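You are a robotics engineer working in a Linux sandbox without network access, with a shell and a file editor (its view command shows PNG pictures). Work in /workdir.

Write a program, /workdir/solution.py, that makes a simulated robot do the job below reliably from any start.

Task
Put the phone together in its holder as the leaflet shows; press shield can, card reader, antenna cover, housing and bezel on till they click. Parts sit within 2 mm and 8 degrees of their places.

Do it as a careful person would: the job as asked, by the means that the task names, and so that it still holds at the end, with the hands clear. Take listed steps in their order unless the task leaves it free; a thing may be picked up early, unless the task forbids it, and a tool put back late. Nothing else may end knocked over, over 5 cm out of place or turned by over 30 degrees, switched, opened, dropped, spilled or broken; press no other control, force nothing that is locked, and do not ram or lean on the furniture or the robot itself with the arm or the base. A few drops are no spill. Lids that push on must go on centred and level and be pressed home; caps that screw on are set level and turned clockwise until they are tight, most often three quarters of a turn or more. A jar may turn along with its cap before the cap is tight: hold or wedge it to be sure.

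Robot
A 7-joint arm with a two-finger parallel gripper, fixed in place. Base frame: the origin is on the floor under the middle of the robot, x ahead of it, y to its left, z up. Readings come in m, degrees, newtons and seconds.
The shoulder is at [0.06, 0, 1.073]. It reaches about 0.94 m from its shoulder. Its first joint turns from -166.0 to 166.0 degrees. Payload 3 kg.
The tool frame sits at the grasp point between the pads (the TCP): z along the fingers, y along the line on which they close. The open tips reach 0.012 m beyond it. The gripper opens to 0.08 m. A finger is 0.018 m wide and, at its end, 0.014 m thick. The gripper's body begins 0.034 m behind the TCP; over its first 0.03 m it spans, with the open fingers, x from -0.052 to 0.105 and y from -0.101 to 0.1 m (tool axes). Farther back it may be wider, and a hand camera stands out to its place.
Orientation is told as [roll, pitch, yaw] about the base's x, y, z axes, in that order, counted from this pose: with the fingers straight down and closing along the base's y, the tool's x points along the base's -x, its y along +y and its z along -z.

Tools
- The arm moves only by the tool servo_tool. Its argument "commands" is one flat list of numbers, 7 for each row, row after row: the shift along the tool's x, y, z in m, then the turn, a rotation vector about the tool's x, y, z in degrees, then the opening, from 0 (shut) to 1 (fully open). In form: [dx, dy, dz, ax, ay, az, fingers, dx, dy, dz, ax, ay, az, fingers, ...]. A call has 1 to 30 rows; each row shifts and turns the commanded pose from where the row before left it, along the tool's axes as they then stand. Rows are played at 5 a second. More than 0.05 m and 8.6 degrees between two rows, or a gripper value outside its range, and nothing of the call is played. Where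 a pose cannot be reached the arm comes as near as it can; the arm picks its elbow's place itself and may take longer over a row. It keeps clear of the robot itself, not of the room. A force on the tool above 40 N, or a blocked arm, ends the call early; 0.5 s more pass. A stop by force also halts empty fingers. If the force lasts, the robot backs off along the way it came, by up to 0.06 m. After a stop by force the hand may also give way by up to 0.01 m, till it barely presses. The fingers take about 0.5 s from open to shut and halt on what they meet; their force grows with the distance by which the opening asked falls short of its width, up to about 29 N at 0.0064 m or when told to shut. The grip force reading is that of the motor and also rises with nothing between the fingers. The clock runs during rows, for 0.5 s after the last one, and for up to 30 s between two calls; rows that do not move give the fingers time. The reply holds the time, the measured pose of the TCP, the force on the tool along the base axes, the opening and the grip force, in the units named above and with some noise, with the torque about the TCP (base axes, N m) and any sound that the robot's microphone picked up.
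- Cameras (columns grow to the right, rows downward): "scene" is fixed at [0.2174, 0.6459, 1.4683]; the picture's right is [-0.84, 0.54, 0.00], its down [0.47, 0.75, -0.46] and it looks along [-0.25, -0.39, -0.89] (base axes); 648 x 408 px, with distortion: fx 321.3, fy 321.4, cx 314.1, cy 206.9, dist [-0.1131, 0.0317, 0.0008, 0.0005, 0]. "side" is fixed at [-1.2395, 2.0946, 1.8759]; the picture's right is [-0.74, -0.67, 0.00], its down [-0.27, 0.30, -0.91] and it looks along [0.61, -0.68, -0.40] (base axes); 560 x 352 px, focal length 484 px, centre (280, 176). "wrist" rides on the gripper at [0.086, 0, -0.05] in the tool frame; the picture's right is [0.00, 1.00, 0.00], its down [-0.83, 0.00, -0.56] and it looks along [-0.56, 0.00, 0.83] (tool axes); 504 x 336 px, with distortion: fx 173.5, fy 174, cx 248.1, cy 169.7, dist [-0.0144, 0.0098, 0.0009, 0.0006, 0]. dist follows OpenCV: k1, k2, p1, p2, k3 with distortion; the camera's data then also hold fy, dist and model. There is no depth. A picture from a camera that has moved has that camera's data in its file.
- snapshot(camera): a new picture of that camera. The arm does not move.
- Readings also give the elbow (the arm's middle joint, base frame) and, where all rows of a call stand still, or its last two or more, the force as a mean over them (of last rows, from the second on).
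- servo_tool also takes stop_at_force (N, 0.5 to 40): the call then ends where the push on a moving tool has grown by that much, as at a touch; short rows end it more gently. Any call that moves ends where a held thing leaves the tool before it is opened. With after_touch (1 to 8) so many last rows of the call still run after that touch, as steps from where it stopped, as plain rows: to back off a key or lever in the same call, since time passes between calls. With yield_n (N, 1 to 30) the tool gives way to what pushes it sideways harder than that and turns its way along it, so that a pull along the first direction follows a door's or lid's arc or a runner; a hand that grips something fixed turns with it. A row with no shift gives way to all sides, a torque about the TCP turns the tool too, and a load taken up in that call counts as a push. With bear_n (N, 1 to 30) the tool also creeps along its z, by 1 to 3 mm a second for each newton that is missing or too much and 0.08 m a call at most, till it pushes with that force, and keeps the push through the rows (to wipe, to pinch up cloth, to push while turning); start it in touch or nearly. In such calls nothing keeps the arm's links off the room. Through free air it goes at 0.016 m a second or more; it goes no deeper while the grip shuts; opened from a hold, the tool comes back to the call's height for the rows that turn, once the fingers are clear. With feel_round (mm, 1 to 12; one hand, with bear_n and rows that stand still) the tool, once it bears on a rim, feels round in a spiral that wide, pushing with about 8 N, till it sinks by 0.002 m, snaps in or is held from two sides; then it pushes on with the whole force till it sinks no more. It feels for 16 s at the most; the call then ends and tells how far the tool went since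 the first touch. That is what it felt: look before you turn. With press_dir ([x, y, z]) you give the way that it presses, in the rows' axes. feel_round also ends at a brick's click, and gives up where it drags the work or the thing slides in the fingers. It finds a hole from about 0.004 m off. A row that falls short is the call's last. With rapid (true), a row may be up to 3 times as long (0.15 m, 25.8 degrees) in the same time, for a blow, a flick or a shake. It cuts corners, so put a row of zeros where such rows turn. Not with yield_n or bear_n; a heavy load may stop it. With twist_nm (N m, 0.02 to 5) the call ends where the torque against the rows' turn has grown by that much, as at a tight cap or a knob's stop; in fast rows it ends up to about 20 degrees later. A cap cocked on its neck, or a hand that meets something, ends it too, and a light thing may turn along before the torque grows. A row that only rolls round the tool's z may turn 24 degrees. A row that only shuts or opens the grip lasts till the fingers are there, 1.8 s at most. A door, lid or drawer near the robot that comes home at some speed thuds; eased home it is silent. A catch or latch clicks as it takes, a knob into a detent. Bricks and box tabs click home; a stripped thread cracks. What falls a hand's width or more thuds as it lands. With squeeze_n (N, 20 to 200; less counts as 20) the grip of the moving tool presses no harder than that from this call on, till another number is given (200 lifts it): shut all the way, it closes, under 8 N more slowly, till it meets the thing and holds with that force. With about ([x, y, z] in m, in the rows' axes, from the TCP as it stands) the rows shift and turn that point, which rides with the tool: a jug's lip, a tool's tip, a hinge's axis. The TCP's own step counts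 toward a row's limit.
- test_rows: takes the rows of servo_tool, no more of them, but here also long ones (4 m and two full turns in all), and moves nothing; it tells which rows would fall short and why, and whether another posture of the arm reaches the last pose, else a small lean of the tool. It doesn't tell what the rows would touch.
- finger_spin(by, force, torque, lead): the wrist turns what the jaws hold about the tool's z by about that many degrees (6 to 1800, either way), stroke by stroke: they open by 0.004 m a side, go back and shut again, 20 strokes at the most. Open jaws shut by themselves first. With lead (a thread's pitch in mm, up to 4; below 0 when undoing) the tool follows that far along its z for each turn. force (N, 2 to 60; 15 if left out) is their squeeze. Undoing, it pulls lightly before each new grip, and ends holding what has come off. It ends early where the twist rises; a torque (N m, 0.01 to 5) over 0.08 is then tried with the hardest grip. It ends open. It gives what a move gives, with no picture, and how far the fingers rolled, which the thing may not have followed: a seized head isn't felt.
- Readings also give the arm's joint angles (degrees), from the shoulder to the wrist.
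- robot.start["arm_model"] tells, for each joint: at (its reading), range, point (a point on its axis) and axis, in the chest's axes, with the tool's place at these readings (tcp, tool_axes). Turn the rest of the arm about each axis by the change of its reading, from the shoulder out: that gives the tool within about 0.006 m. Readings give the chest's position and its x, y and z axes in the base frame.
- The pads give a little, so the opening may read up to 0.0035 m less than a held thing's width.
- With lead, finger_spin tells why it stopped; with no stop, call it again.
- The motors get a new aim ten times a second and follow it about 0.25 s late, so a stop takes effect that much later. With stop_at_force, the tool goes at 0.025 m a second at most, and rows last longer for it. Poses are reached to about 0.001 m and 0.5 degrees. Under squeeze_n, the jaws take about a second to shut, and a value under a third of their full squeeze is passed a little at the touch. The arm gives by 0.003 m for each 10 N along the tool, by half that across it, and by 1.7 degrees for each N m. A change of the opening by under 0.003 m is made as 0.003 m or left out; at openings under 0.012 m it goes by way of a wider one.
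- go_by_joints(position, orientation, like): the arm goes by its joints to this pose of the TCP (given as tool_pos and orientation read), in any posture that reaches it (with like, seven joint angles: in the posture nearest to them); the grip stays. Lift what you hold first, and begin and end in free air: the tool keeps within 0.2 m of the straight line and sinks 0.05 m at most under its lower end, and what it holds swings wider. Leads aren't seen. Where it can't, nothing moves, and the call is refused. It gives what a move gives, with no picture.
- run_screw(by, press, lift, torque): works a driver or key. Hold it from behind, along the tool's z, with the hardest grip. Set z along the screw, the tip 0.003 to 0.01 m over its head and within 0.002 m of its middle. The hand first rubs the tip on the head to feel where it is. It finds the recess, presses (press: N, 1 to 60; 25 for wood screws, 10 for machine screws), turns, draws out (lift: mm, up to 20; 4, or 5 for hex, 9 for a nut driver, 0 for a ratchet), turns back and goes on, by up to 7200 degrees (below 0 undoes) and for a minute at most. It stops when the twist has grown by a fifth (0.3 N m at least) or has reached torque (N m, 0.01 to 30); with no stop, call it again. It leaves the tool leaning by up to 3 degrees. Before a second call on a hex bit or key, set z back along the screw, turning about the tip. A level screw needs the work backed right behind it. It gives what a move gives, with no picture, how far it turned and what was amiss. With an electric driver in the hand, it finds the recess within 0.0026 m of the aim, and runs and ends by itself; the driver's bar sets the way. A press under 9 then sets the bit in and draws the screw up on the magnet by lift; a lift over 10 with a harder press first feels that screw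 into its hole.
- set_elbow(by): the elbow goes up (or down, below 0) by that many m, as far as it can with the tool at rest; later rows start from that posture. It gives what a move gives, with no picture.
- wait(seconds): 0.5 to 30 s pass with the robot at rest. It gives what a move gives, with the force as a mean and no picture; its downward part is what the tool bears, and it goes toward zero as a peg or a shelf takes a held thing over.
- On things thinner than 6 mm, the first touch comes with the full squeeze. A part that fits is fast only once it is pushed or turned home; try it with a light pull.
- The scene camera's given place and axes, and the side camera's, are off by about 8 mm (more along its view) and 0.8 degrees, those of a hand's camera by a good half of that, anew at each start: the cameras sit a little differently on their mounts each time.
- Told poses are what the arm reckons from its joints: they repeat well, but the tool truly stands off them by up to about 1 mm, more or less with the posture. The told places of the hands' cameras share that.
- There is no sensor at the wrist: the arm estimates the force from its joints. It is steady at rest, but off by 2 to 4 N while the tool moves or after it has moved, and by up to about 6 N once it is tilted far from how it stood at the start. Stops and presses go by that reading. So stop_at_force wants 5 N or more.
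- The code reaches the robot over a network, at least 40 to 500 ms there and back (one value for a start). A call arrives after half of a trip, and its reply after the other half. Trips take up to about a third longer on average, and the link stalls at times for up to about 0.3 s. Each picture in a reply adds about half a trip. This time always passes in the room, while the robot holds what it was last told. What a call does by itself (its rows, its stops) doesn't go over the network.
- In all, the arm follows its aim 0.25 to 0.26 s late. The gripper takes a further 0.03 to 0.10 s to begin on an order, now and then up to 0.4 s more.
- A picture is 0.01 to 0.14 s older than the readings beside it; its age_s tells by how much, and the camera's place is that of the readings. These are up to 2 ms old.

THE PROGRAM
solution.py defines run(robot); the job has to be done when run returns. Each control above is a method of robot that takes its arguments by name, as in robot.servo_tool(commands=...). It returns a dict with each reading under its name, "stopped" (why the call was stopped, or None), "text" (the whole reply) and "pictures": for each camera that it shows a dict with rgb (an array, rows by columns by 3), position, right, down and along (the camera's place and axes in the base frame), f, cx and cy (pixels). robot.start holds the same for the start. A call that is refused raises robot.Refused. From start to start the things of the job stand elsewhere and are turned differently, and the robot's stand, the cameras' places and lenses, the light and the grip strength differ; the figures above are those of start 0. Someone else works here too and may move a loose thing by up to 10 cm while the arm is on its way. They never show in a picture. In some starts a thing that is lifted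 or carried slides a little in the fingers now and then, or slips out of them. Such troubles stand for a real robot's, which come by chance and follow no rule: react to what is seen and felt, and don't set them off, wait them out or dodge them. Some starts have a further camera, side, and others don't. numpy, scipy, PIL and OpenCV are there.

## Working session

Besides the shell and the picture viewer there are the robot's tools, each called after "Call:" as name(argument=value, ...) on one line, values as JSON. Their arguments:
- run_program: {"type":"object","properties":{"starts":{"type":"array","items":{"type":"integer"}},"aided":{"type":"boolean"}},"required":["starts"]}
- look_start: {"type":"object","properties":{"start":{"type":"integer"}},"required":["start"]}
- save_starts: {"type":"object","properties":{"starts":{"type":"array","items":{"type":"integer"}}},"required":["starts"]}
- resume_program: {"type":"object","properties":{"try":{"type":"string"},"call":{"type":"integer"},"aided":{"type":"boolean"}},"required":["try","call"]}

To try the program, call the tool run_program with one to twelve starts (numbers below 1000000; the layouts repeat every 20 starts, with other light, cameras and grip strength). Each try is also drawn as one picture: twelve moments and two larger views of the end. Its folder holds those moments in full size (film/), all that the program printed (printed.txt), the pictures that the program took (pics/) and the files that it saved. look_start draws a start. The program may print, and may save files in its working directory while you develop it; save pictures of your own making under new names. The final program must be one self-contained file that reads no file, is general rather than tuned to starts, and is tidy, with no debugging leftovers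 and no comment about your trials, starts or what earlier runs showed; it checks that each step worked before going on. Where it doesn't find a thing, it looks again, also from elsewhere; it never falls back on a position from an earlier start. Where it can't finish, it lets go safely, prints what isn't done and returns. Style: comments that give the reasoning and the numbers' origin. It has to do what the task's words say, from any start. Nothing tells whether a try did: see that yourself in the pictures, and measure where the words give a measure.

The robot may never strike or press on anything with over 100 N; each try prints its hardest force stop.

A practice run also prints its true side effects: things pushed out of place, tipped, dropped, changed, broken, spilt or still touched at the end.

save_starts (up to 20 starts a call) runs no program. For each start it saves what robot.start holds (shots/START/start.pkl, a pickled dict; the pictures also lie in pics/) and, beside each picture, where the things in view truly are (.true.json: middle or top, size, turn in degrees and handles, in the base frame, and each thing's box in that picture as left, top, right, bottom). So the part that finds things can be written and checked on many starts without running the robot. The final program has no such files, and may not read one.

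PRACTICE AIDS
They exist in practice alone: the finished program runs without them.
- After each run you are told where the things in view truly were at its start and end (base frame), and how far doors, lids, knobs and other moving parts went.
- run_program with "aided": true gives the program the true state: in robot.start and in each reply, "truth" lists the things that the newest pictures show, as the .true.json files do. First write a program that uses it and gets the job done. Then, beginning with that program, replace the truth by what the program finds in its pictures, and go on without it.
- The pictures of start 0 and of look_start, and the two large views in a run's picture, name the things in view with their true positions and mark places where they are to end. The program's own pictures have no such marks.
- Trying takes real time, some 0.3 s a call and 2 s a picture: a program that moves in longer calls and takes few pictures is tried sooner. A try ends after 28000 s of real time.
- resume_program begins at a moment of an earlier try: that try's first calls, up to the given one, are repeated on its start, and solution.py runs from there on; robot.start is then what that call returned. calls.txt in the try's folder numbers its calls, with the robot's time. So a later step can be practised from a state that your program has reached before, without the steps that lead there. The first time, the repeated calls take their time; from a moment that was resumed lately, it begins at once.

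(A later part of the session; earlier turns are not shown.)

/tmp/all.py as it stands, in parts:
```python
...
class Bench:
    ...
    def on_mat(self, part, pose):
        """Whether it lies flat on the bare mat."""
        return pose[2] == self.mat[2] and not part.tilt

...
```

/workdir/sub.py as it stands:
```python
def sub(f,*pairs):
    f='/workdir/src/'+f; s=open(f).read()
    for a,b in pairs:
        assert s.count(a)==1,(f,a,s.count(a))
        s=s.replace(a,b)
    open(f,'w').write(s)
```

```bash
cd /workdir && cat src/b_survey.py && sed -n 1,270p src/e_job.py
```

```text
# ---------------------------------------------------------------- telling the parts
def edges_of(part, first=0):
    """The outline of the part's patches, from this one on, as the part lies."""
    points, directions = outline(part.patches[first:])
    return part.as_it_lies(points), directions @ part.tilted[0].T


def swatches(part):
    """Points spread over the part's patches and the mat round them; their colours and weights."""
    body = part.patches[0]
    patches = (Patch(0, 0, body.width + 5, body.length + 5, body.z, BLUE),) + part.patches
    step = max(0.6, body.length / 40)
    points = lattice(*(np.arange(-n, n + 1) * step for n in (patches[0].width // (2 * step),
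                                                             patches[0].length // (2 * step))))
    owner = np.full(len(points), -1)
    for i, patch in enumerate(patches):
        beyond = np.abs(points - (patch.x, patch.y)) - (patch.width / 2, patch.length / 2) + patch.radius
        distance = np.hypot(*np.maximum(beyond, 0).T) + np.minimum(beyond.max(1), 0) - patch.radius
        owner[distance < 0.5] = -1  # blurred with the neighbour
        owner[distance < -0.4] = i
    points, owner = points[owner >= 0], owner[owner >= 0]
    weights = np.where(owner == 0, 0.5, 1) / np.bincount(owner)[owner]
    return (part.as_it_lies(np.c_[points, [patches[i].z for i in owner]]),
            np.array([patches[i].colour for i in owner], float), weights / weights.sum())


def colour_score(views, swatch, poses):
    """Correlation of seen and known colours, for each pose: blind to shade (a factor) and glare (an offset)."""
    points, known, weights = swatch

    def normed(colours):
        colours = (colours - (weights @ colours).mean(-1)[..., None, None]) * np.sqrt(weights)[:, None]
        return colours / (np.linalg.norm(colours, axis=(-2, -1), keepdims=True) + 1e-9)

    # A blur of 0.4 mm evens out the grilles, whose holes are 1.5 mm apart.
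    seen = [view.sample(cv2.GaussianBlur(view.rgb, (0, 0), 0.4 * view.sharpness(poses[0, :3])), placed(points, poses))
            for view in views]
    return (normed(np.array(seen)) * normed(known)).sum((-2, -1)).mean(0)


def overlap(part, pose, other, other_pose):
    """Whether the middle of either part lies within the other, seen from above."""
    return ((np.abs(local(other_pose[:3], pose)[:2]) < part.size / 2 + 3).all()
            or (np.abs(local(pose[:3], other_pose)[:2]) < other.size / 2 + 3).all())


def summits(values, count, spacing, least):
    """The places of an image's highest values, this far apart at least."""
    for _ in range(count):
        i, j = np.unravel_index(values.argmax(), values.shape)
        if values[i, j] > least:
            yield i, j
        cv2.circle(values, (int(j), int(i)), int(spacing), 0, -1)


class Survey:
    """A stretch of the bench, seen in some views, in which to search for parts."""

    def __init__(self, views, bench, middle, half_size, margin, markings=0, changed=False):
        self.views, self.bench, self.maps = views, bench, {}
        self.markings = markings  # the edge score that a part's markings must reach
        self.changed = changed  # whether something is known to have come to lie here
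        # A part's middle is sought within the half size; its edges may lie in the margin beyond.
        xs, ys = (np.arange(-half, half + 1.0) for half in np.round(np.add(half_size, margin)))
        points = lattice(xs, ys, [0]).reshape(len(xs), len(ys), 3)
        self.points = placed(points, (*middle[:2], 0, bench.frame[3]))
        self.inside = (np.abs(points[..., :2]) <= half_size).all(-1)
        self.inside &= bench.leaflet_gap(self.points + UP * bench.mat[2]) > 7  # not behind its foot

    def visible(self, view, points):
        """Which of these points the view shows past the holder."""
        clear = view.shows(points)
        eye, points = local(view.position, self.bench.frame), local(points, self.bench.frame)
        for size, top in ((PLATE, PLATE_TOP), (PHONE, DECK)):
            for z in (points[..., 2:], top):
                passing = points + (eye - points) * (z - points[..., 2:]) / (eye[2] - points[..., 2:])
                clear &= (np.abs(passing[..., :2]) * 2 > size).any(-1) | (points[..., 2] > top)
        return clear

    def blend(self, images, points):
        """The mean of one image of these points from each view; the nearest view has most of the say."""
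        total, weights = 0, 1e-3
        for view, image in zip(self.views, images):
            weight = (view.sharpness(points) ** 4 * self.visible(view, points))[..., None]
            total, weights = total + image * weight, weights + weight
        return np.float32(total / weights)

    def edge_map(self, z):
        """The edges at this height: strength times (cos, sin) of twice their angle."""
        def edges(above):
            dx, dy = cv2.Scharr(above, -1, 0, 1) / 32, cv2.Scharr(above, -1, 1, 0) / 32
            power = (dx * dx + dy * dy).sum(-1, keepdims=True) + 1e-6
            return np.dstack([(dx * dx - dy * dy).sum(-1), 2 * (dx * dy).sum(-1)]) * np.log1p(power ** 0.5 / 4) / power

        if z not in self.maps:
            points = self.points + UP * z
            self.maps[z] = self.blend((edges(view.sample(view.rgb, points)) for view in self.views), points)
        return self.maps[z]

    def changes(self, earlier, known, part):
        """Where this part may have come to lie since earlier views from the same places, but for the known parts."""
        def change(views):
            ratio = np.log(np.divide(*(view.sample(view.rgb, points).clip(0) + 12 for view in views)))
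            # What is about a part's size counts, not the grain nor the arm's soft shadow.
            return np.abs(cv2.blur(ratio, (3, 3)) - cv2.blur(ratio, (31, 31))).max(-1, keepdims=True).clip(0, 0.3)

        floor = self.points + UP * self.bench.ground(self.points)[..., None]
        points = floor + UP * 2
        # A part changes the brightness by a fifth or more; unmoved edges leave half of that.
        changed = (self.blend(map(change, zip(self.views, earlier)), points)[..., 0] > 0.2) & self.inside
        for other, pose in known:
            changed &= (np.abs(local(points, pose)[..., :2]) > other.size / 2 + 4).any(-1)
        share = cv2.GaussianBlur(np.float32(changed), (0, 0), part.radius / 2)
        return [np.r_[floor[place], self.bench.frame[3]] for place in summits(share, 2, part.radius + 6, 0.3)]

    def peaks(self, part, floor, allowed):
        """The few allowed poses on this floor where the part's edges match best."""
        cell = 1 if part.radius < 25 else 2
        left, top, width, height = cv2.boundingRect(np.uint8(allowed[::cell, ::cell]))
        if not width:
            return
        radius = int(part.radius / cell) + 2
        points, directions = (a.reshape(-1, 3) for a in edges_of(part))
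        edges = self.edge_map(2 * round((floor + np.median(points[:, 2])) / 2))
        edges = np.pad(cv2.blur(edges, (2 * cell - 1,) * 2)[::cell, ::cell], ((radius,) * 2, (radius,) * 2, (0, 0)))
        edges = edges[top:top + height + 2 * radius, left:left + width + 2 * radius]
        places, allowed = (a[::cell, ::cell][top:top + height, left:left + width] for a in (self.points, allowed))
        best, yaws = np.zeros((2, height, width), np.float32)
        crosswise = np.int_(np.abs(directions[:, 0]) > np.abs(directions[:, 1]))
        # The step moves the far corner by 1.4 cells.
        for yaw in np.linspace(0, part.period, int(part.period * radius / 80), endpoint=False):
            angle = 2 * (np.arctan2(directions[:, 1], directions[:, 0]) + np.radians(yaw + 90))
            cells = np.round(points @ spin(yaw).T / cell).astype(int) + radius
            kernels = np.zeros((2, 2 * radius + 1, 2 * radius + 1, 2), np.float32)
            np.add.at(kernels, (crosswise, cells[:, 0], cells[:, 1]), np.c_[np.cos(angle), np.sin(angle)])
            # Both the lengthwise and the crosswise edges must show, or every long straight line would match.
            match = allowed * np.prod([cv2.matchTemplate(edges, kernel, cv2.TM_CCORR).clip(0) for kernel in kernels], 0)
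            yaws[match > best] = yaw
            best = np.maximum(best, match)
        # No one height suits all edges of a leaning part, so it stands out less.
        for place in summits(best, 4 + int(allowed.sum() / 1200) * bool(part.tilt), 6 / cell, 0):
            yield np.r_[places[place][:2], floor, self.bench.frame[3] + yaws[place]]

    def share(self, view, part, points, pose):
        """How well the view shows the part's top. Seen from under 20 degrees, that would match any line."""
        eye = local(view.position, pose) - UP * part.height
        facing = eye @ part.tilted[0][:, 2] > 0.35 * np.linalg.norm(eye)
        return facing * self.visible(view, placed(points, pose)).mean() ** 4 * view.sharpness(pose[:3])

    def judge(self, part, pose):
        """The part's best pose near this one, and its likeness there: edge score times colour score."""
        edges, swatch = edges_of(part), swatches(part)
        share = [self.share(view, part, edges[0], pose) for view in self.views]
        views = [self.views[i] for i in np.argsort(share)[::-1][:3] if share[i] > 0.45 * max(share)]
        if not views:
            return pose, 0
        # Edges alone hardly tell a part from itself turned round or a rib's width aside, so the colours lead.
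        turns = range(0, part.period, 90 if np.ptp(part.size) < 5 else 180)
        tries = pose + lattice(*[np.arange(-3, 4)] * 2, [0], turns)
        tries = pose, tries[colour_score(views, swatch, tries).argmax()]
        poses, sharp = zip(*(fit_edges(views, edges, pose, 1.2, np.degrees(2.5 / part.radius)) for pose in tries))
        colours = colour_score(views, swatch, np.array(poses))
        # A plain face has no colour to show against the grey holder; its outline then counts by half.
        if self.changed and not part.seat and not self.bench.on_mat(part, pose):
            colours = np.maximum(colours, 0.5)
        likeness, pose = max(zip(sharp * colours, poses), key=lambda fit: fit[0])
        dbg('marks', part, part.seat and edge_score(views[0], edges_of(part, 1), pose[None])[0])
        if part.seat and edge_score(views[0], edges_of(part, 1), pose[None]) < self.markings:
            return pose, 0
        return pose, likeness

    def sightings(self, parts, anywhere=False):
        """Where these parts may lie, on the mat or anywhere: (likeness, part, pose), the best first."""
        bench, step = self.bench, MAT_THICKNESS / 2
        levels = np.round((bench.ground(self.points) - bench.mat[2]) / step)
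        sightings = []
        for level, part in itertools.product(np.unique(levels) if anywhere else [0], parts):
            near = np.ones((int(2 * part.radius) if part.tilt else 5,) * 2)
            allowed = cv2.dilate(np.float32(levels == level), near) * self.inside
            if part.tilt:  # it needs something higher to lean on
                allowed *= cv2.dilate(np.float32(levels > level), near)
            for peak in self.peaks(part, bench.mat[2] + level * step, allowed):
                pose, likeness = self.judge(part, peak)
                # Of two looks that fit about as well, the level one is the likelier, if it can be.
                odds = 0.75 if part.tilt else 1 if bench.bears(part, pose) else 0.6
                if not bench.taken(part, pose):
                    sightings.append((likeness * odds, part, pose))
        return sorted(sightings, key=lambda sighting: -sighting[0])


# ---------------------------------------------------------------- the job
CRUISE = 63  # the TCP above the mat: the fingertips then pass 7 mm over the finished phone
LIKELY, SURE = 0.5, 0.9  # likenesses: bare mat stays under 0.3, upright parts seen close pass 1.2
MOST_GOES = 36  # for one part: turning it over takes about six, and one that ends in trouble counts three
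EMPTY = 1.5  # empty fingers read 0, the thinnest part 3
SPRING = 1.3  # a part that clicks rests this much higher till it is pressed
CHAMFER = 2.1  # on a pocket's chamfer a part stands 1.3 mm to this high, on the ribs higher
# The chamfers catch a part from 1.2 mm off, so the search for a pocket takes steps of that size.
SEARCH = sorted(lattice(*[np.arange(-1, 2)] * 2) * 1.2, key=np.linalg.norm)[:5]
SPIRAL = np.array([spin(angle)[:, 0] * angle / 288 for angle in range(0, 721, 30)])  # two turns, out to 2.5 mm


class Job:
    def __init__(self, robot):
        self.robot, self.arm = robot, Arm(robot)
        self.mount = np.zeros(6)
        self.bench = None
        self.off_plate = None  # the frame's pose less that of the holder's plate
        self.held = None  # the grip, while there is a part in it
        self.lead = 0  # how far the held part's underside lies under the fingertips
        self.rejected = Counter()  # how often each part has failed the check since it was put in
        self.earlier = {}  # for each set of stations, its first views and the parts known then
        self.start_afresh()

    def start_afresh(self):
        """Forgets what was learnt while a part was being sought and gripped."""
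        self.spill = None  # where it slipped out of the fingers
        self.sought = False  # whether the bench was surveyed for it
        self.misses = 0  # how often in vain
        self.looked = []  # where it was sought close up
        self.failed = set()  # grips that met something else

    # ------------------------------------------------------------ getting about
    def travel(self, tcp, heading, lean=0):
        """Up, over everything and round to this heading; the hand turns only where it has room."""
        arm, bench = self.arm, self.bench
        tcp = np.r_[tcp[:2], max(tcp[2], self.cruise())]
        self.lift()
        start, end = bench.open_spot(arm.tcp), bench.open_spot(tcp)
        if np.linalg.norm(start - arm.tcp) > 2:
            arm.move(start)
        # A leaning hand that turned would swing the whole wrist about, so it turns upright.
        if abs(arm.lean) > 2:
            arm.move(start, arm.heading)
        arm.move(end, heading)
        if lean:
            arm.move(end, heading, lean)
        if np.linalg.norm(tcp - end) > 0:
            arm.move(tcp)

    def cruise(self):
        """The TCP's height for getting about; a part that fell may stand up over the holder."""
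        return self.bench.mat[2] + CRUISE + self.lead + (0 if self.spill is None else 15)

    def lift(self):
        by = self.cruise() - self.arm.tcp[2]
        if by > 3:
            self.arm.rise(by, 10)

    def vantage(self, point, heading, height=CRUISE, back=86):
        """The TCP and heading nearest to those with the point this far behind the TCP."""
        heading = self.arm.turnable(point, heading)
        wish = np.r_[point[:2], self.bench.mat[2] + height] + spin(heading)[:, 0] * back
        tcp = self.bench.open_spot(wish)
        return tcp, self.arm.turnable(tcp, heading), np.linalg.norm(tcp - wish)

    def look(self, point, heading, height=CRUISE, back=86):
        """A picture of the point; with back at 86 the camera is straight above it."""
        self.travel(*self.vantage(point, heading, height, back)[:2])
        return self.arm.view(self.mount)

    def probe(self, tcp, heading, lean=0, doubt=3):
        """Shut fingers feel for a surface that they should meet at this TCP; by how much it is higher."""
        self.arm.opening = 0
        self.travel(tcp, heading, lean)
        self.arm.move(tcp + UP * (min(doubt, 10) + 7))
        return self.arm.touch(tcp[2], beyond=doubt)

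    # ------------------------------------------------------------ getting to know the bench
    def find_bench(self):
        """The mat from afar, then the holder and the leaflet from above."""
        arm = self.arm
        views = [View(self.robot.start["pictures"][name]) for name in ("scene", "wrist")]
        mat, fit = find_mat(views)
        dbg('mat', mat, fit)
        # A mat in full view scores about 1; otherwise the hand camera sweeps round the robot.
        for bearing in arm.bearing(arm.tcp) + np.array([0, -45, -90, 45, 90]):
            if fit > 0.6:
                break
            arm.move(np.r_[arm.shoulder[:2] + 450 * spin(bearing)[:2, 0], arm.tcp[2]], bearing)
            views.append(arm.view(self.mount))
            mat, fit = find_mat(views)
        if fit <= 0.6:
            raise Trouble("the mat is nowhere to be seen")
        mat[3] = arm.bearing(mat) - 90 + wrap(mat[3] - arm.bearing(mat) + 90, 180)
        bench = self.bench = Bench(arm, mat)
        # Across at the present height first: the leaflet stands 265 tall.
        tcp, heading, _ = self.vantage(placed((0, -120, 0), mat), mat[3] + 90, 230)
        arm.move(np.r_[tcp[:2], max(tcp[2], arm.tcp[2])], heading)
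        views = [self.look(placed((x, y, 0), mat), mat[3] + 90, 230) for x, y in ((0, -120), (0, -40))]
        edges = outline(HOLDER, 20)
        fits = [climb(lambda poses: edge_score(views[0], edges, poses), mat + (0, 0, 0, turn),
                      reach=(30, 30, 25, 6), step=(3, 3, 5, 1)) for turn in (0, 180)]
        dbg('holder', fits)
        bench.set_frame(max(fits, key=lambda fit: fit[1])[0])
        bench.spot_leaflet(views)
        return views

    def calibrate_camera(self, overviews):
        """The gold dots from four sides give the camera's mount, a touch gives their height."""
        bench = self.bench
        ahead, middle = bench.mat[3] + 90, placed(GOLD_DOTS.mean(0), bench.frame)
        views = []
        for turns in ((-90, 0, 90, 180), (135, 45, -45)):
            views += [self.look(middle, ahead + turn, back=back) for turn in turns for back in (0, 64)]
            mount, frame, hits = max((calibrate(views, self.mount, bench.frame + (0, 0, 0, turn)) for turn in (0, 180)),
                                     key=lambda fit: fit[2])
            if hits >= ENOUGH_DOTS:
                break
        else:
            raise Trouble("the frame's gold dots do not show")
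        middle = placed(GOLD_DOTS.mean(0), frame)
        bench.set_frame(frame)
        # The empty battery pocket is bare deck; the pictures' guess of its height is good to 10 mm.
        self.arm.opening = 0
        self.travel(middle, ahead + 90)
        self.arm.touch(middle[2] + TIPS, beyond=20)
        self.arm.rise(5)
        self.arm.touch(self.arm.tcp[2] - 5, beyond=20)
        frame[2] = self.arm.tcp[2] - TIPS - DECK
        self.mount, frame, hits = calibrate(views, mount, frame)
        if hits < ENOUGH_DOTS:
            raise Trouble("the frame is not at the height where it shows")
        views = [view.remount(self.mount) for view in overviews + views]
        # The dots look alike from either end, but their middle lies 9 mm off that of the plate and the mat.
        turned = np.r_[placed(2 * GOLD_DOTS.mean(0) * (1, 1, 0), frame), frame[3] + 180]
        dbg('round', self, [outline_score(views, HOLDER[:2], pose[None]) for pose in (frame, turned)])
        frame = max(frame, turned, key=lambda pose: outline_score(views, HOLDER[:2], pose[None]))
        bench.set_frame(frame)
        bench.spot_leaflet(overviews)
        self.off_plate = frame - self.plate()
        dbg('cal', self, hits, 0)

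    def plate(self):
        """The pose of the holder's plate, whose dark outline shows against the mat whatever is on the frame."""
        bench = self.bench
        ahead = min(bench.mat[3] + np.array([0, 180]), key=lambda heading: abs(wrap(heading - self.arm.heading)))
        views = [self.look(bench.frame, ahead + turn, 90) for turn in (0, 180)]
        return climb(lambda poses: outline_score(views, HOLDER[1:2], poses), bench.frame,
                     reach=(10, 10, 0, 3), step=(1, 1, 1, 0.6))[0]

    def follow_holder(self):
        """The mat is loose, and turning or sliding a part can shift it by a few mm with all that is on it."""
        bench = self.bench
        shift = self.plate() + self.off_plate - bench.frame
        bench.set_frame(bench.frame + shift)
        bench.loose = {name: (part, pose + shift) for name, (part, pose) in bench.loose.items()}
        dbg('follow', self, shift)

    # ------------------------------------------------------------ finding a part
    def survey(self):
        """Looks all over the bench, and notes the parts that lie upright on the mat.

        Gives the survey, the first views from the same places, and the parts known then or now.
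        """
        bench, xs = self.bench, (-180, -70, 70, 180)
        stations = ([(x, -130, 90, 90) for x in xs] + [(x, -30, 90, 90) for x in xs[::-1]]
                    + [(-15, -40, 0, 78), (15, 40, 180, 78)] + [(x, 130, 270, 90) for x in xs])
        dx, dy = ((0, 0), (30, 25), (-30, -25))[self.misses % 3]  # if need be, again from elsewhere
        self.sought = bool(self.earlier)
        views = [self.look(placed((x + dx, y + dy, 0), bench.mat), bench.mat[3] + turn, height)
                 for x, y, turn, height in stations]
        survey = Survey(views, bench, bench.mat, np.divide(MAT, 2) + (80, 50), 10)
        bench.loose.clear()
        # Best likenesses are dealt first. A faint part shows up once the others are accounted for.
        for _ in range(2):
            unseen = [part for part in self.missing() if part.name not in bench.loose]
            for likeness, part, pose in survey.sightings(unseen):
                if likeness > LIKELY and part.name not in bench.loose and not bench.taken(part, pose):
                    bench.loose[part.name] = part, pose
                    dbg('found', part, pose, likeness)
        dbg('survey', self)
        earlier, known = self.earlier.setdefault((dx, dy), (views, bench.known()))
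        return survey, earlier, known + bench.known()

    def close_up(self, part, pose, heading, changed=False):
        """A survey of the place from as nearly above it, and as near this heading, as there is room for."""
        back = 86 - max(0, part.radius - 12)  # the picture ends 20 mm behind the spot under the camera
        turn = min(TURNS, key=lambda turn: self.vantage(pose, heading + turn, back=back)[2] + abs(turn) / 6)
        view = self.look(pose, heading + turn, back=back)
        doubt = np.clip(part.radius * changed, 12, 25)  # a change may show at one end of the part only
        # From so near, markings score 1.5 or more, a plain underside 0.7 at most.
        return Survey([view], self.bench, pose, (doubt, doubt), part.radius + 2, markings=1, changed=changed)

    def inspect(self, part, look, pose, changed=False):
        """A close look where the part seemed to lie in this way; if it is there, it is noted anew."""
        bench, close_ups = self.bench, []
        bench.loose.pop(part.name, None)
        plan = bench.best_grip(look, pose, self.failed)
        # Seen from the heading of the grip, what is left of the camera's errors cancels.
        heading = plan[0].tool(plan[1])[1] if plan else self.arm.heading
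        expected = bench.on_mat(look, pose) and not self.sought
        marked = [part] if expected else [look for look in part.looks if look.seat]
        for turn in (0, 90):
            close_ups.append(self.close_up(part, pose, heading + turn, changed))
            for name, (other, was) in bench.loose.items():
                if np.linalg.norm(was[:2] - pose[:2]) < part.radius + other.radius + 30:
                    now, likeness = close_ups[-1].judge(other, was)
                    bench.loose[name] = other, now if likeness > SURE else was
            sightings = close_ups[-1].sightings(marked, not expected)
            if sightings and sightings[0][0] > SURE:
                break
        else:
            sightings = [sighting for view in close_ups for sighting in view.sightings(part.looks, True)]
        likeness, look, pose = max(sightings, key=lambda sighting: sighting[0], default=(0, look, pose))
        dbg('found', look, pose, likeness)
        dbg('inspect', self, look, pose, likeness)
        # A touch tells a part from a print or a shadow, and gives its height. There is no call for it
        # where the part lies as expected, and one that plainly leans would only slide off.
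        real = likeness > SURE and look.seat
        spared = real and (not self.failed if look.tilt else expected and bench.on_mat(look, pose))
        way = likeness > LIKELY and not spared and bench.onto(look, pose)
        if way:
            high = self.probe(*way, doubt=look.height + 5)
            real = pose[2] + look.height + high > bench.under_fingers(*way[:2], part) + 0.9
            dbg('feel', self, high, pose[2] + look.height + high - bench.under_fingers(*way[:2], part))
            if bench.on_mat(look, pose) and look.height > look.size[1]:  # on its long side, or taller still on its end
                look = replace(look, patches=(replace(look.patches[0], z=look.height + high),))
            elif not look.tilt and (high > 1.5 or not bench.on_mat(look, pose)):
                pose = pose + (0, 0, high, 0)
        if real:
            bench.loose[part.name] = look, pose
        return real

    def locate(self, part):
        """The part, the way up that it lies, and its pose."""
        bench = self.bench
        if part.name in bench.loose and self.inspect(part, *bench.loose[part.name]):
            return bench.loose[part.name]
        survey, earlier, known = self.survey()
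        if part.name in bench.loose and self.inspect(part, *bench.loose[part.name]):
            return bench.loose[part.name]
        for pose in survey.changes(earlier, known, part):
            dbg('try', self, part, pose, -1)
            if self.inspect(part, part, pose, changed=True):
                return bench.loose[part.name]

        def promise(sighting):
            """A part lands near where it fell, markings seldom mislead, and a place that led nowhere is less likely."""
            likeness, look, pose = sighting
            fell_here = self.spill is not None and np.linalg.norm(pose[:2] - self.spill[:2]) < part.radius + 45
            in_vain = sum(np.linalg.norm(pose[:2] - place) < 10 for place in self.looked)
            return likeness + 0.5 * fell_here + 0.3 * bool(look.seat) - 0.25 * in_vain

        # It may lie where another part lay or lies. The holder, full of look-alikes, gets only half of the looks.
        tried, looks = {False: [], True: []}, [look for look in part.looks if look.seat or not look.tilt]
        for _, look, pose in sorted(survey.sightings(looks, True), key=promise, reverse=True):
            places = tried[pose[2] > bench.mat[2]]
            if len(places) < 6 and all(np.linalg.norm(pose[:2] - place) > 10 for place in places):
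                places.append(pose[:2])
                self.looked.append(pose[:2])
                dbg('try', self, look, pose, _)
                if self.inspect(part, look, pose):
                    return bench.loose[part.name]
        self.misses += 1
        raise Trouble("it is nowhere to be seen")

    # ------------------------------------------------------------ handling a part
    def pick(self, grip, pose):
        """The open fingers go down beside the part till they touch, rise to the grip's height and shut."""
```

```bash
cd /workdir && sed -n 270,540p src/e_job.py; cat t36.py
```

```text
        """The open fingers go down beside the part till they touch, rise to the grip's height and shut."""
        arm, bench, part = self.arm, self.bench, grip.part
        tcp, heading = grip.tool(pose)
        on_mat = bench.on_mat(part, pose)
        # Off the mat, the fingertips must not sink into a pocket, or they would close on its ribs.
        lowest = -1.5 if on_mat else max(0, bench.under_fingers(tcp, heading, part, grip.span, grip.opening) - pose[2])
        self.lift()
        arm.opening = grip.opening
        self.travel(tcp, heading, grip.lean)
        arm.move(tcp + UP * (max(PLATE_TOP, part.height) + 6), heading, grip.lean)
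        arm.move(arm.tcp - UP * 4, step=2)
        high = max(lowest, arm.touch(tcp[2] + max(0, lowest), beyond=2) + max(0, lowest))
        dbg('pick', self, grip, pose, high, tcp)
        del bench.loose[part.name]
        if high > (2 if on_mat else grip.top - 1.5):
            self.failed.add(grip)
            raise Trouble("a finger met something beside it")
        floor = tcp[2] + high
        # Only a part that is bound for its seat, or to be turned over, has to stick out under the fingertips.
        lead = 0.5 if bench.rank(grip, pose) is None else max(0.5, part.tip)
        # The joints lag by about 0.5 mm; a second step the same way makes up for the first one's lag.
        for above in (5, 2, 0):
            arm.move(np.r_[tcp[:2], floor + lead + above], step=4)
        arm.grip(0)
        dbg('grip', self, arm.width, arm.tcp[2] - floor, arm.tcp - tcp)
        if arm.width < EMPTY:
            if not on_mat:
                self.failed.add(grip)
            raise Trouble("the fingers are empty")
        if arm.width > grip.span + 3:
            self.failed.add(grip)
            arm.grip(grip.opening)
            raise Trouble("the fingers caught something beside it")
        self.held, self.lead = grip, arm.tcp[2] - (floor if on_mat else tcp[2])
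        self.rejected[part] = 0
        self.start_afresh()

    def release(self):
        """Takes the touch's load off first, or the fingers would sink as they open and close on the pocket's ribs."""
        arm, touched = self.arm, self.arm.tcp[2]
        while arm.tcp[2] < touched + 0.3:
            arm.rise(1.5)
        dbg('rose', self, arm.tcp[2] - touched)
        arm.grip(min(80, arm.width + 4.5))
        if arm.width > arm.opening + 1:  # something keeps them apart, so they still hold it
            arm.grip(min(80, arm.width + 3))
        self.held, self.lead = None, 0
        self.lift()

    def set_down(self):
        """Lowers the held part onto a free spot of the mat; its pose there, and how much too high it stands."""
        self.lift()
        pose = self.bench.free_pose(self.held)
        tcp, heading = self.held.tool(pose)
        self.travel(tcp, heading, self.held.lean)
        self.arm.move(tcp + UP * (self.lead + 16))
        return pose, self.arm.touch(tcp[2] + self.lead, beyond=self.lead)

    def put_aside(self):
        part = self.held.part
        pose, high = self.set_down()
        dbg('aside', self, high)
        if high > 2.5:  # the thinnest part is 3.6: one has come to lie there since the last look
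            self.bench.loose["unseen"] = replace(part, name="unseen"), pose
            pose, _ = self.set_down()
            dbg('aside', self, _)
        self.release()
        self.bench.loose[part.name] = part, pose

    def turn_over(self):
        """Taken with the fingers leaning one way and put down with the other lean, a part turns by 56 degrees.

        That topples one that stood on its side. One that lay flat is also drawn over the
        mat's edge, where it swivels between the pads till it trails behind them.
        """
        arm, grip, length = self.arm, self.held, self.held.part.size[1]
        self.lead = length
        if length > grip.part.height:
            path, heading, lean = self.bench.hook_path(grip)
            self.travel(path[0], heading, lean)
            arm.move(path[0] + UP * 8)
            for tcp in path:
                arm.move(tcp, step=2)
        # The rear corner, which now comes down first, lies 13 mm behind the forward one.
        self.held = replace(grip, shift=-grip.shift - 13, lean=BACK_LEAN)
        dbg('turned', self)

    def insert(self):
        """Lowers the held part into its place, feeling round for it if need be; whether it went in."""
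        arm, grip, part, width = self.arm, self.held, self.held.part, self.arm.width
        tcp, heading = grip.tool(self.bench.seat(part))
        tcp[2] += self.lead + SPRING * part.clicks
        # Where the fingertips land first, on the ribs or on a later part, it has to drop the rest of the way.
        short = max(0, self.bench.under_fingers(tcp, heading, part, grip.span + 2, grip.span) + TIPS - tcp[2])
        tcp[2] += short
        self.travel(tcp, heading)
        dbg('hover', self, part)
        # The pads give by up to 1 mm; any other width means that the part is askew or has slid.
        if abs(arm.width - width) > 0.6 or not -1.8 < arm.width - grip.span < 0.5:
            return False
        arm.move(tcp + UP * 12, heading)
        for offset in SEARCH:
            arm.move(np.r_[tcp[:2] + spin(heading)[:2, :2] @ offset, max(arm.tcp[2] - 4, tcp[2] + 6)], step=2.5)
            high = arm.touch(tcp[2])
            dbg('put', self, offset, high, tcp)
            if SEATED < high < CHAMFER - short and not arm.snapped:
                # A firmer push makes the arm give sideways; the rest is done once the part is free.
                arm.rise(3)
                high = arm.touch(tcp[2], beyond=4, force=10)
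                dbg('put', self, offset, high, tcp)
            if high < max(SEATED, CHAMFER - short) or arm.snapped:
                return True
            if high > RIBS + 2:  # it has tilted in the fingers
                return False
            arm.rise(7)
        return False

    def bring(self, part):
        """One go at taking the part to its place; False where it only got into a better position."""
        bench = self.bench
        look, pose = self.locate(part)
        # It may have fallen in by itself; and one failed check is no reason yet to pull it out.
        if look == part and bench.in_place(part, pose) and self.rejected[part] < 2:
            del bench.loose[part.name]
            return True
        plan = bench.best_grip(look, pose, self.failed)
        # After two grips in vain, a slide is the better bet.
        if (plan is None or len(self.failed) > 1) and self.slide_clear(look, pose):
            return False
        if plan is None:
            del bench.loose[part.name]
            raise Trouble("the fingers have no room beside it")
        self.pick(*plan)
        suited = bench.rank(*plan) is not None
        if suited and not look.seat:
            self.turn_over()
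        elif suited and self.insert():
            self.release()
            return True
        self.put_aside()
        # The frame is light, and a tug at it can shake parts out of their pockets.
        if pose[2] > bench.mat[2] or (suited and look.seat):
            self.check(bench.uncovered())
        return False

    def slide_clear(self, part, pose):
        """Shut fingers on the part's top draw it into the open; whether there is a way for that."""
        bench = self.bench
        way = bench.onto(part, pose)
        shift = way and bench.way_out(part, pose, *way)
        if shift is None:
            return False
        self.failed.clear()
        self.probe(*way, doubt=part.height if part.tilt else 3)
        # 6 N are more than the force reading may be off, so the fingers follow a part that slides down an edge.
        self.arm.drag(np.linspace(0, shift, int(np.linalg.norm(shift) / 2)), bear_n=6)
        dbg('slid', self, shift)
        bench.loose[part.name] = part, pose + (*shift, 0)
        return True

    # ------------------------------------------------------------ checking and pressing
    def shows_in_place(self, part):
        """Whether the part shows upright in its place, from one of two sides."""
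        seat, heading = self.bench.seat(part), self.arm.heading
        unpressed = seat + (0, 0, SPRING * part.clicks, 0)
        for turn in (0, 90):
            pose, likeness = self.close_up(part, seat, heading + turn).judge(part, unpressed)
            dbg('seat', self, part, local(pose[:3], seat), pose[3] - seat[3], likeness)
            if likeness > LIKELY and self.bench.in_place(part, pose):
                return True
        return False

    def seated(self, part):
        """Whether the part looks and feels to be in its place; if so, the fingers are left on it.

        The pockets leave 0.5 mm of play, so a part at the right height is also in the right place.
        """
        way = self.bench.over_seat(part)
        if not self.shows_in_place(part):
            return False
        high = self.probe(*way)
        dbg('top', self, high)
        if SEATED < high < RIBS + 1.5:  # it sits on a rib, and a little rubbing finds the pocket
            self.arm.drag(SPIRAL)
            high = self.probe(*way)
            dbg('rubbed', self, high)
        return abs(high) < (CHAMFER if part.clicks else CHAMFER / 2)

    def reject(self, part):
        """The part counts as loose again, to be sought at its seat first."""
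        self.bench.loose[part.name] = part, self.bench.seat(part)
        self.rejected[part] += 1

    def check(self, parts):
        """Those of these fitted parts that have left their places are due again."""
        for part in parts:
            if not self.seated(part):
                self.bench.fitted.remove(part)
                self.reject(part)

    def secure(self, part):
        """Checks the part just put in, and presses it home if it is one that clicks; whether all is well."""
        if self.seated(part):
            if not part.clicks:
                return True
            self.arm.press()
        if not self.arm.snapped:
            self.reject(part)
        return self.arm.snapped

    def let_go(self):
        """Frees the hand after trouble: what it still holds goes on the mat, unless it has clicked in."""
        arm, width = self.arm, np.inf
        if self.held:
            while arm.width < width - 0.5:  # fingers that have just lost the part are still on their way
                width = arm.width
                arm.grip(0)
            if arm.width < EMPTY:
                self.held, self.lead, self.spill = None, 0, arm.tcp
            elif arm.snapped:
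                self.release()
            else:
                self.put_aside()
        self.lift()

    def missing(self):
        return [part for part in PARTS if not self.bench or part not in self.bench.fitted]

    def assemble(self):
        """Always the first part that is not in, in the leaflet's order."""
        arm, bench, goes, current = self.arm, self.bench, Counter(), None
        while self.missing():
            part = self.missing()[0]
            goes[part] += 1
            if goes[part] > MOST_GOES:
                raise Trouble(f"the {part.name} would not go in")
            if self.misses > 3:  # by then it was sought from all three sets of stations, and again from the first
                raise Trouble(f"the {part.name} is lost")
            try:
                self.let_go()
                if goes[part] > 2:  # the first go checks what it will cover, the second should fit it
                    self.follow_holder()
                if part != current:
                    current, arm.snapped = part, False
                    self.start_afresh()
                    self.check([other for other in bench.uncovered() if bench.covers(part, other)])
                # What has clicked is home, and must not be pulled at again.
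                elif arm.snapped or (self.bring(part) and (arm.snapped or self.secure(part))):
                    bench.fitted.append(part)
            except Trouble as trouble:
                print(f"{part.name}: {trouble}")
                dbg('trouble', self, part)
                goes[part] += 2

    def run(self):
        try:
            self.calibrate_camera(self.find_bench())
            self.assemble()
        except Trouble as trouble:
            print(f"Stopped: {trouble}. Not fitted:", ", ".join(part.name for part in self.missing()))
        if self.bench:
            with suppress(Trouble):
                self.let_go()
                self.arm.rise(60, 20)


def run(robot):
    Job(robot).run()
import sys,re,glob,time; args=sys.argv[1:]; sys.argv=['x']
exec(open('zoom.py').read().split("if __name__")[0])
for f in ('b_survey','c_arm','d_plan','e_job'): exec(open(f'src/{f}.py').read())
def dbg(*a): pass
np.set_printoptions(suppress=True,precision=0,linewidth=200)
import pickle
for run in args:
    L=open(f'runs/{run}/log.txt').read().split('\n'); cases=[]
    for i,l in enumerate(L):
        m=re.match(r' *\d+ +\d+ p(\d+) try (.*) up .* like -1.00 at \[(.*?)\]',l)
        n=m and re.match(r' *\d+ +\d+ p(\d+) inspect (.*?) like (\S+) at (\[.*?\])',L[i+1])
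        if n and int(n[1])-int(m[1])==2: cases.append((int(m[1]),m[2],np.array(m[3].split(),float),n[2][len(m[2]):],n[3],n[4]))
    if not cases: continue
    S,V,fr,leaf=loadrun(run)
    class R: start=pickle.load(open('shots/%d/start.pkl'%(int(run.split('start')[1])%20),'rb'))
    for k,name,at,*old in cases:
        B=Bench(Arm(R),fr.copy()); B.leaflet=leaf; j=[p.name for p in PARTS].index(name); p=PARTS[j]; B.fitted=list(PARTS[:j]); T=S[k]['truth']
        tp=lambda t:np.r_[np.array(t['centre'][:2])*1000,t['foot_top_z'][0]*1000,t['yaw']]
        B.loose={o.name:(o,np.r_[tp(T[o.name])[:2],fr[2],T[o.name]['yaw']]) for o in PARTS[j+1:]}
        q=np.r_[placed(at,fr),fr[3]]; d=np.clip(p.radius,12,25); t0=time.time()
        s=sorted((x for v in V[k:k+2] for x in Survey([v],B,q,(d,d),p.radius+2,markings=1,changed=True).sightings(p.looks,True)),key=lambda x:-x[0])
        t=tp(T[name]); print(run,k,name,'true',local(t[:3],fr),'t%d'%T[name]['tilt'],'old',*old,'%.0fs'%(time.time()-t0))
        print('     ',*['%.2f %s/%d%s %s e%.0f |'%(a,'up' if l.seat else 'ov',l.tilt,l.size,local(c[:3],fr),np.hypot(*(c-t)[:2])) for a,l,c in s[:3]],flush=True)
```

```bash
cd /workdir && cat src/a_head.py
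```

```text
"""Assemble the phone in its holder, step by step as the leaflet shows.

The hand camera is calibrated on the phone frame's gold dots, the loose parts are
found by their outlines and markings, and each is gripped, lowered by touch into
its place, checked and, where the task says so, pressed till it clicks.

Units are mm, degrees and newtons. A pose is (x, y, z of the underside, yaw).
"""
import itertools
import re
from collections import Counter
from contextlib import suppress
from dataclasses import dataclass, replace
from functools import cached_property

import cv2
import numpy as np
from scipy.optimize import least_squares
from scipy.spatial.transform import Rotation

UP = np.array([0.0, 0.0, 1.0])
DOWN = np.diag([-1.0, 1.0, -1.0])  # the tool's axes at roll = pitch = yaw = 0

# ---------------------------------------------------------------- the things
# Sizes were measured in rectified pictures of the hand camera, heights by touch.
# They are given in the phone frame's axes: origin in its middle, y to the cameras.
MAT, MAT_THICKNESS = (460, 240), 7
PLATE, PLATE_TOP = (96, 176), 18  # the holder's base plate, centred on the mat
STOPS, STOPS_TOP = ((77, 72), (32, 146)), 25  # the blocks round the frame, as two crossed boxes
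DECK = 27.0  # the floor of the frame's pockets, above the mat
RIBS = 2.6  # the pockets' walls, above the deck
GUIDES = (((25.8, -48.5, DECK), (-25.8, -48.5, DECK)), (3.5, 12), 8.4)  # the antenna cover's: places, size, height
PHONE = (60, 130)
# Only the battery's pocket has room for the fingers; the frame round it counts as ribs: places and sizes.
RIBBED = (((0, 41.25, 0), (60, 47.5)), ((0, -50.25, 0), (60, 29.5)),
          ((27.25, 0, 0), (5.5, 130)), ((-27.25, 0, 0), (5.5, 130)))
GOLD_DOTS = np.array([[x, y, DECK] for x in (-25.6, 25.6) for y in (19, -37)])

# Typical colours in the hand camera; only their differences within a part count.
SILVER, WHITE, GREY, BLACK = (125, 124, 120), (185, 182, 176), (85, 85, 85), (42, 42, 44)
GOLD, ORANGE, RED = (140, 115, 55), (160, 84, 42), (138, 49, 46)
GREEN, BLUE, NAVY = (40, 93, 63), (44, 75, 125), (31, 32, 42)


@dataclass(frozen=True)
class Patch:
    """A level rectangle with rounded corners, or a disc, seen on top of a thing."""
    x: float
    y: float
    width: float
    length: float
    z: float
    colour: tuple = GREY
    radius: float = 0.6


def disc(x, diameter, z, colour, y=0):
    return Patch(x, y, diameter, diameter, z, colour, diameter / 2)


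@dataclass(frozen=True)
class Part:
    name: str
    patches: tuple  # the outline first, then the markings from below upward
    period: int  # it looks the same after a turn by this much
    seat: tuple  # its middle in the frame and its underside above the deck; None while overturned
    axis: int  # the fingers close along its x (0) or y (1): there they have room at the seat
    tip: float  # fingertips above its underside: just clear of the ribs round its seat
    shifts: tuple = (0,)  # where the fingers may sit along its other axis, best first
    clicks: bool = False
    tilt: float = 0  # about its axis, while it leans on some edge

    @cached_property
    def tilted(self):
        """The tilt as a matrix, and the part's extent along its own axes."""
        return (Rotation.from_euler("xy"[self.axis], self.tilt, degrees=True).as_matrix(),
                np.array([self.patches[0].width, self.patches[0].length, max(patch.z for patch in self.patches)]))

    @cached_property
    def size(self):
        return np.abs(self.tilted[0][:2]) @ self.tilted[1]

    @cached_property
    def height(self):
        return np.abs(self.tilted[0][2]) @ self.tilted[1]

    @property
    def radius(self):
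        return np.hypot(*self.size) / 2

    def as_it_lies(self, points):
        """Points of the level part, tilted about its middle and set down again."""
        turn, extent = self.tilted
        return (points - UP * extent[2] / 2) @ turn.T + UP * self.height / 2

    @property
    def looks(self):
        """The ways it can lie: upright, upside down, on its long side, or leaning.

        Only its top is marked. To turn it over, the fingers close along x and hold it near one end
        of y, for a long lever. Their corners reach 4.5 mm down its sides, so that the rest hangs free.
        """
        body, (short, long) = self.patches[0], sorted(self.size)
        back = Part(self.name, (Patch(0, 0, short, long, self.height, body.colour),), 180,
                    None, 0, self.height - 4.5, (long / 2 - max(3, body.radius),))
        side = Part(self.name, (Patch(0, 0, long, body.z, short, body.colour),), 180, None, 0, 0)
        # A level look still matches at a tilt of 20 degrees, and past 60 a part topples.
        return (self, back, side, *(replace(look, period=360, axis=way % 2, tilt=tilt * (1 if way < 2 else -1))
                                    for look in (self, back) for way in range(look.period // 90) for tilt in (30, 50)))


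# In the order of the leaflet's steps.
PARTS = (
    Part("small camera", (Patch(0, 0, 11, 11, 5.9, GOLD), disc(0, 8, 8, BLACK)),
         90, (-1.2, 52.5, 0), 1, 2.6, (0, 2.5, -2.5)),
    Part("main camera", (Patch(0, 0, 14, 14, 5.8, SILVER), disc(0, 10.4, 8, BLACK)),
         90, (-16.5, 52.5, 0), 1, 2.6, (0, -2.5)),
    Part("earpiece", (Patch(0, 0, 16, 10, 6, WHITE), Patch(0, 0, 11.6, 5.6, 6, GREY)),
         180, (15.6, 52.5, 0), 1, 2.6, (0, 3)),
    Part("charging port", (Patch(0, 0, 12, 18, 5, BLUE), Patch(0, -5, 9, 8, 5, SILVER),
                           Patch(0, 5.2, 7.2, 3.2, 5, GOLD)),
         360, (4.6, -48.5, 0), 1, 2.3, (0, 3, -3)),
    Part("loudspeaker", (Patch(0, 0, 20, 18, 5.5, BLACK), Patch(0, 0, 15.3, 12.3, 5.5, SILVER)),
         180, (-14, -48.5, 0), 1, 2.5, (0, -3)),
    Part("haptic motor", (Patch(0, 0, 9, 18, 5.5, ORANGE), Patch(0, 0, 5.2, 12, 5.5, SILVER)),
         180, (17.7, -48.5, 0), 1, 2.5, (3.5,)),
    Part("antenna cover", (Patch(0, 0, 48, 18, 4, GREY),
                           *(Patch(half * x, half * y, width, length, 4, GOLD, 0) for half in (1, -1)
                             for x, y, width, length in ((10.8, -4.2, 18.4, 1.3), (10.9, 4.2, 14, 1.3),
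                                                         (2.3, -2.1, 1.3, 3), (17.4, 2.1, 1.3, 3)))),
         180, (0, -48.5, 5.5), 1, 0.8, (0, 5, -5), True),
    Part("main board", (Patch(0, 0, 50, 22, 3.6, GREEN), Patch(-10, 0, 23.4, 15.6, 6.2, SILVER, 1.5),
                        Patch(-13, 0, 11.8, 11.8, 6.2, BLACK), Patch(-2.6, 0, 5.8, 8.8, 6.2, BLACK)),
         360, (0, 31.5, 0), 0, 1.3, (0, -3)),
    Part("shield can", (Patch(0, 0, 27, 19, 4.4, SILVER),
                        *(disc(x, 1.4, 4.4, GREY, y) for x in (-9, -3, 3, 9) for y in (-5, 5))),
         180, (-10, 31.5, 3.8), 0, 1.1, (0, -3), True),
    Part("card reader", (Patch(0, 0, 16, 17, 4.2, RED), Patch(0, 0, 11.4, 12.4, 4.2, SILVER)),
         180, (14.5, 31.5, 3.8), 1, 1.1, (0, 2.5), True),
    Part("pouch battery", (Patch(0, 0, 48, 52, 7.5, BLACK), Patch(0, 21.2, 44.2, 6, 7.5, GOLD),
                           Patch(0, -15.5, 27, 7.8, 7.5, WHITE)),
         360, (0, -9, 0), 0, 2.8, (0, 6, -6)),
    Part("back housing", (Patch(0, 0, 60, 130, 14, ORANGE, 10), Patch(-8.5, 52.5, 29.5, 14.3, 14, NAVY)),
         360, (0, 0, -2.3), 0, 3.0, (0, 10, -10), True),
    Part("camera bezel", (Patch(0, 0, 35, 20, 5.6, BLACK, 4),
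                          disc(-7.3, 13, 5.6, SILVER), disc(-7.3, 10.8, 5.6, NAVY),
                          disc(7.7, 9.6, 5.6, SILVER), disc(7.7, 7.6, 5.6, NAVY)),
         360, (-8.5, 52.5, 10.3), 1, 1.4, (0, 5, -5), True),
)

# The mat, the plate and the frame's two big pockets (painted 1 mm inside their ribs).
HOLDER = (Patch(0, 0, *MAT, 0, radius=15), Patch(0, 0, *PLATE, PLATE_TOP, radius=6),
          Patch(0, 31.5, 48, 20, DECK), Patch(0, -9, 46, 50, DECK))

# The leaflet is 420 wide and leans back; its orange drawings of the phone are given as
# (x, distance up the sheet, half width, half length, slant) from the middle of its foot.
LEAFLET_HALF_WIDTH, LEAFLET_LEAN = 210, 29
LEAFLET_DRAWINGS = ((-26, 50, 17, 31, -25), (126, 47, 15, 29, 0), (152, 136, 13, 25, -22), (-149, 24, 30, 12, 0))


# ---------------------------------------------------------------- geometry
def spin(degrees):
    """The turn about the vertical."""
    c, s = np.cos(np.radians(degrees)), np.sin(np.radians(degrees))
    return np.array([[c, -s, 0], [s, c, 0], [0, 0, 1.0]])


def wrap(degrees, period=360):
    return (degrees + period / 2) % period - period / 2


def placed(points, poses):
    """A thing's own points in the base frame; with many poses, one set for each."""
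    points, poses = np.asarray(points, float), np.asarray(poses, float)
    poses = poses.reshape(poses.shape[:-1] + (1,) * (points.ndim - 1) + (4,))
    c, s = np.cos(np.radians(poses[..., 3])), np.sin(np.radians(poses[..., 3]))
    x, y, z = np.moveaxis(points, -1, 0)
    return np.stack([c * x - s * y, s * x + c * y, z + 0 * c], -1) + poses[..., :3]


def local(points, pose):
    """Points of the base frame in a thing's own axes."""
    return (points - pose[:3]) @ spin(pose[3])


def lattice(*ranges):
    return np.stack(np.meshgrid(*ranges, indexing="ij"), -1).reshape(-1, len(ranges))
```

```bash
cd /workdir && python - <<'E'
from sub import sub
sub('b_survey.py',("""        # A plain face has no colour to show against the grey holder; its outline then counts by half.
        if self.changed and not part.seat and not self.bench.on_mat(part, pose):
""","""        # A plain underside has no colour to show against the grey holder; its outline then counts by half.
        # A narrow side is left out, since it would match any straight edge there.
        underside = not part.seat and part.patches[0].z < part.patches[0].length
        if self.changed and underside and not self.bench.on_mat(part, pose):
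"""))
E
(OMP_NUM_THREADS=1 timeout 550 python t36.py 043_start433 > /tmp/t36a.txt 2>&1 &) ; OMP_NUM_THREADS=1 timeout 550 python t36.py 043_start438 > /tmp/t36b.txt 2>&1; sleep 5; cat /tmp/t36a.txt /tmp/t36b.txt; ls runs | tail -30
```

```text
043_start433 61 antenna cover true [ -27. -100.   -1.] t145 old  over/50 [15. 48.] 0.44 [ -29. -101.    0.] 200s
      0.59 ov/30[18. 48.] [ -29. -100.    0.] e2 | 0.56 ov/50[18. 34.] [-34. -74.  28.] e27 | 0.51 ov/30[18. 48.] [ -27. -100.    0.] e1 |
043_start433 183 antenna cover true [ -27. -100.   -1.] t145 old  over/50 [15. 48.] 0.42 [ -29. -101.    0.] 194s
      0.53 ov/30[18. 44.] [-34. -73.  32.] e29 | 0.51 ov/50[15. 48.] [-20. -81.  18.] e21 | 0.51 ov/30[18. 48.] [-24. -98.  18.] e4 |
043_start438 104 haptic motor true [ 33. -54.  18.] t90 old  over [18.  6.] 1.65 [ 33. -54.  18.] 60s
      1.64 ov/0[18.  6.] [ 34. -54.  18.] e0 | 1.50 ov/0[18.  6.] [ 34. -55.  18.] e0 | 1.36 ov/0[18.  6.] [ 34. -52.  18.] e2 |
043_start438 134 haptic motor true [ 33. -54.  18.] t90 old  over [18.  6.] 1.63 [ 33. -54.  18.] 54s
      1.63 ov/0[18.  6.] [ 34. -54.  18.] e0 | 1.50 ov/0[18.  6.] [ 34. -55.  18.] e0 | 1.33 ov/0[18.  6.] [ 34. -52.  18.] e2 |
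043_start438 162 haptic motor true [ 34. -47.  18.] t90 old  over [18.  6.] 1.70 [ 34. -47.  18.] 50s
      1.70 ov/0[18.  6.] [ 34. -47.  18.] e0 | 1.64 ov/0[18.  6.] [ 34. -46.  18.] e1 | 1.23 ov/50[10. 18.] [ 36. -47.  18.] e2 |
043_start438 190 haptic motor true [ 40. -47.  18.] t180 old  over [ 9. 18.] 1.63 [ 40. -47.  18.] 44s
      1.63 ov/0[ 9. 18.] [ 40. -46.  18.] e0 | 1.63 ov/0[ 9. 18.] [ 40. -46.  18.] e0 | 1.15 ov/30[ 9. 18.] [ 40. -47.  24.] e1 |
043_start438 208 haptic motor true [ 40. -47.  18.] t180 old  over [ 9. 18.] 1.65 [ 40. -47.  18.] 48s
      1.65 ov/0[ 9. 18.] [ 40. -46.  18.] e0 | 1.42 ov/0[ 9. 18.] [ 40. -47.  18.] e0 | 1.13 ov/30[ 9. 18.] [ 40. -45.  24.] e1 |
043_start438 245 antenna cover true [-28. -81.  18.] t180 old  over [18. 48.] 0.39 [ -16. -106.    0.] 200s
      0.92 ov/0[18. 48.] [-28. -81.  18.] e0 | 0.80 ov/0[18. 48.] [ -5. -68.  28.] e26 | 0.67 ov/0[18. 48.] [-28. -81.  18.] e0 |
038_start346
038_start347
038_start348
038_start351
038_start353
038_start357
038_start358
039_start3
040_start3
041_start400
041_start403
041_start404
041_start405
041_start406
041_start407
041_start409
041_start410
041_start411
041_start414
041_start417
041_start419
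042_start407
043_start421
043_start422
043_start428
043_start432
043_start433
043_start435
043_start436
043_start438
```

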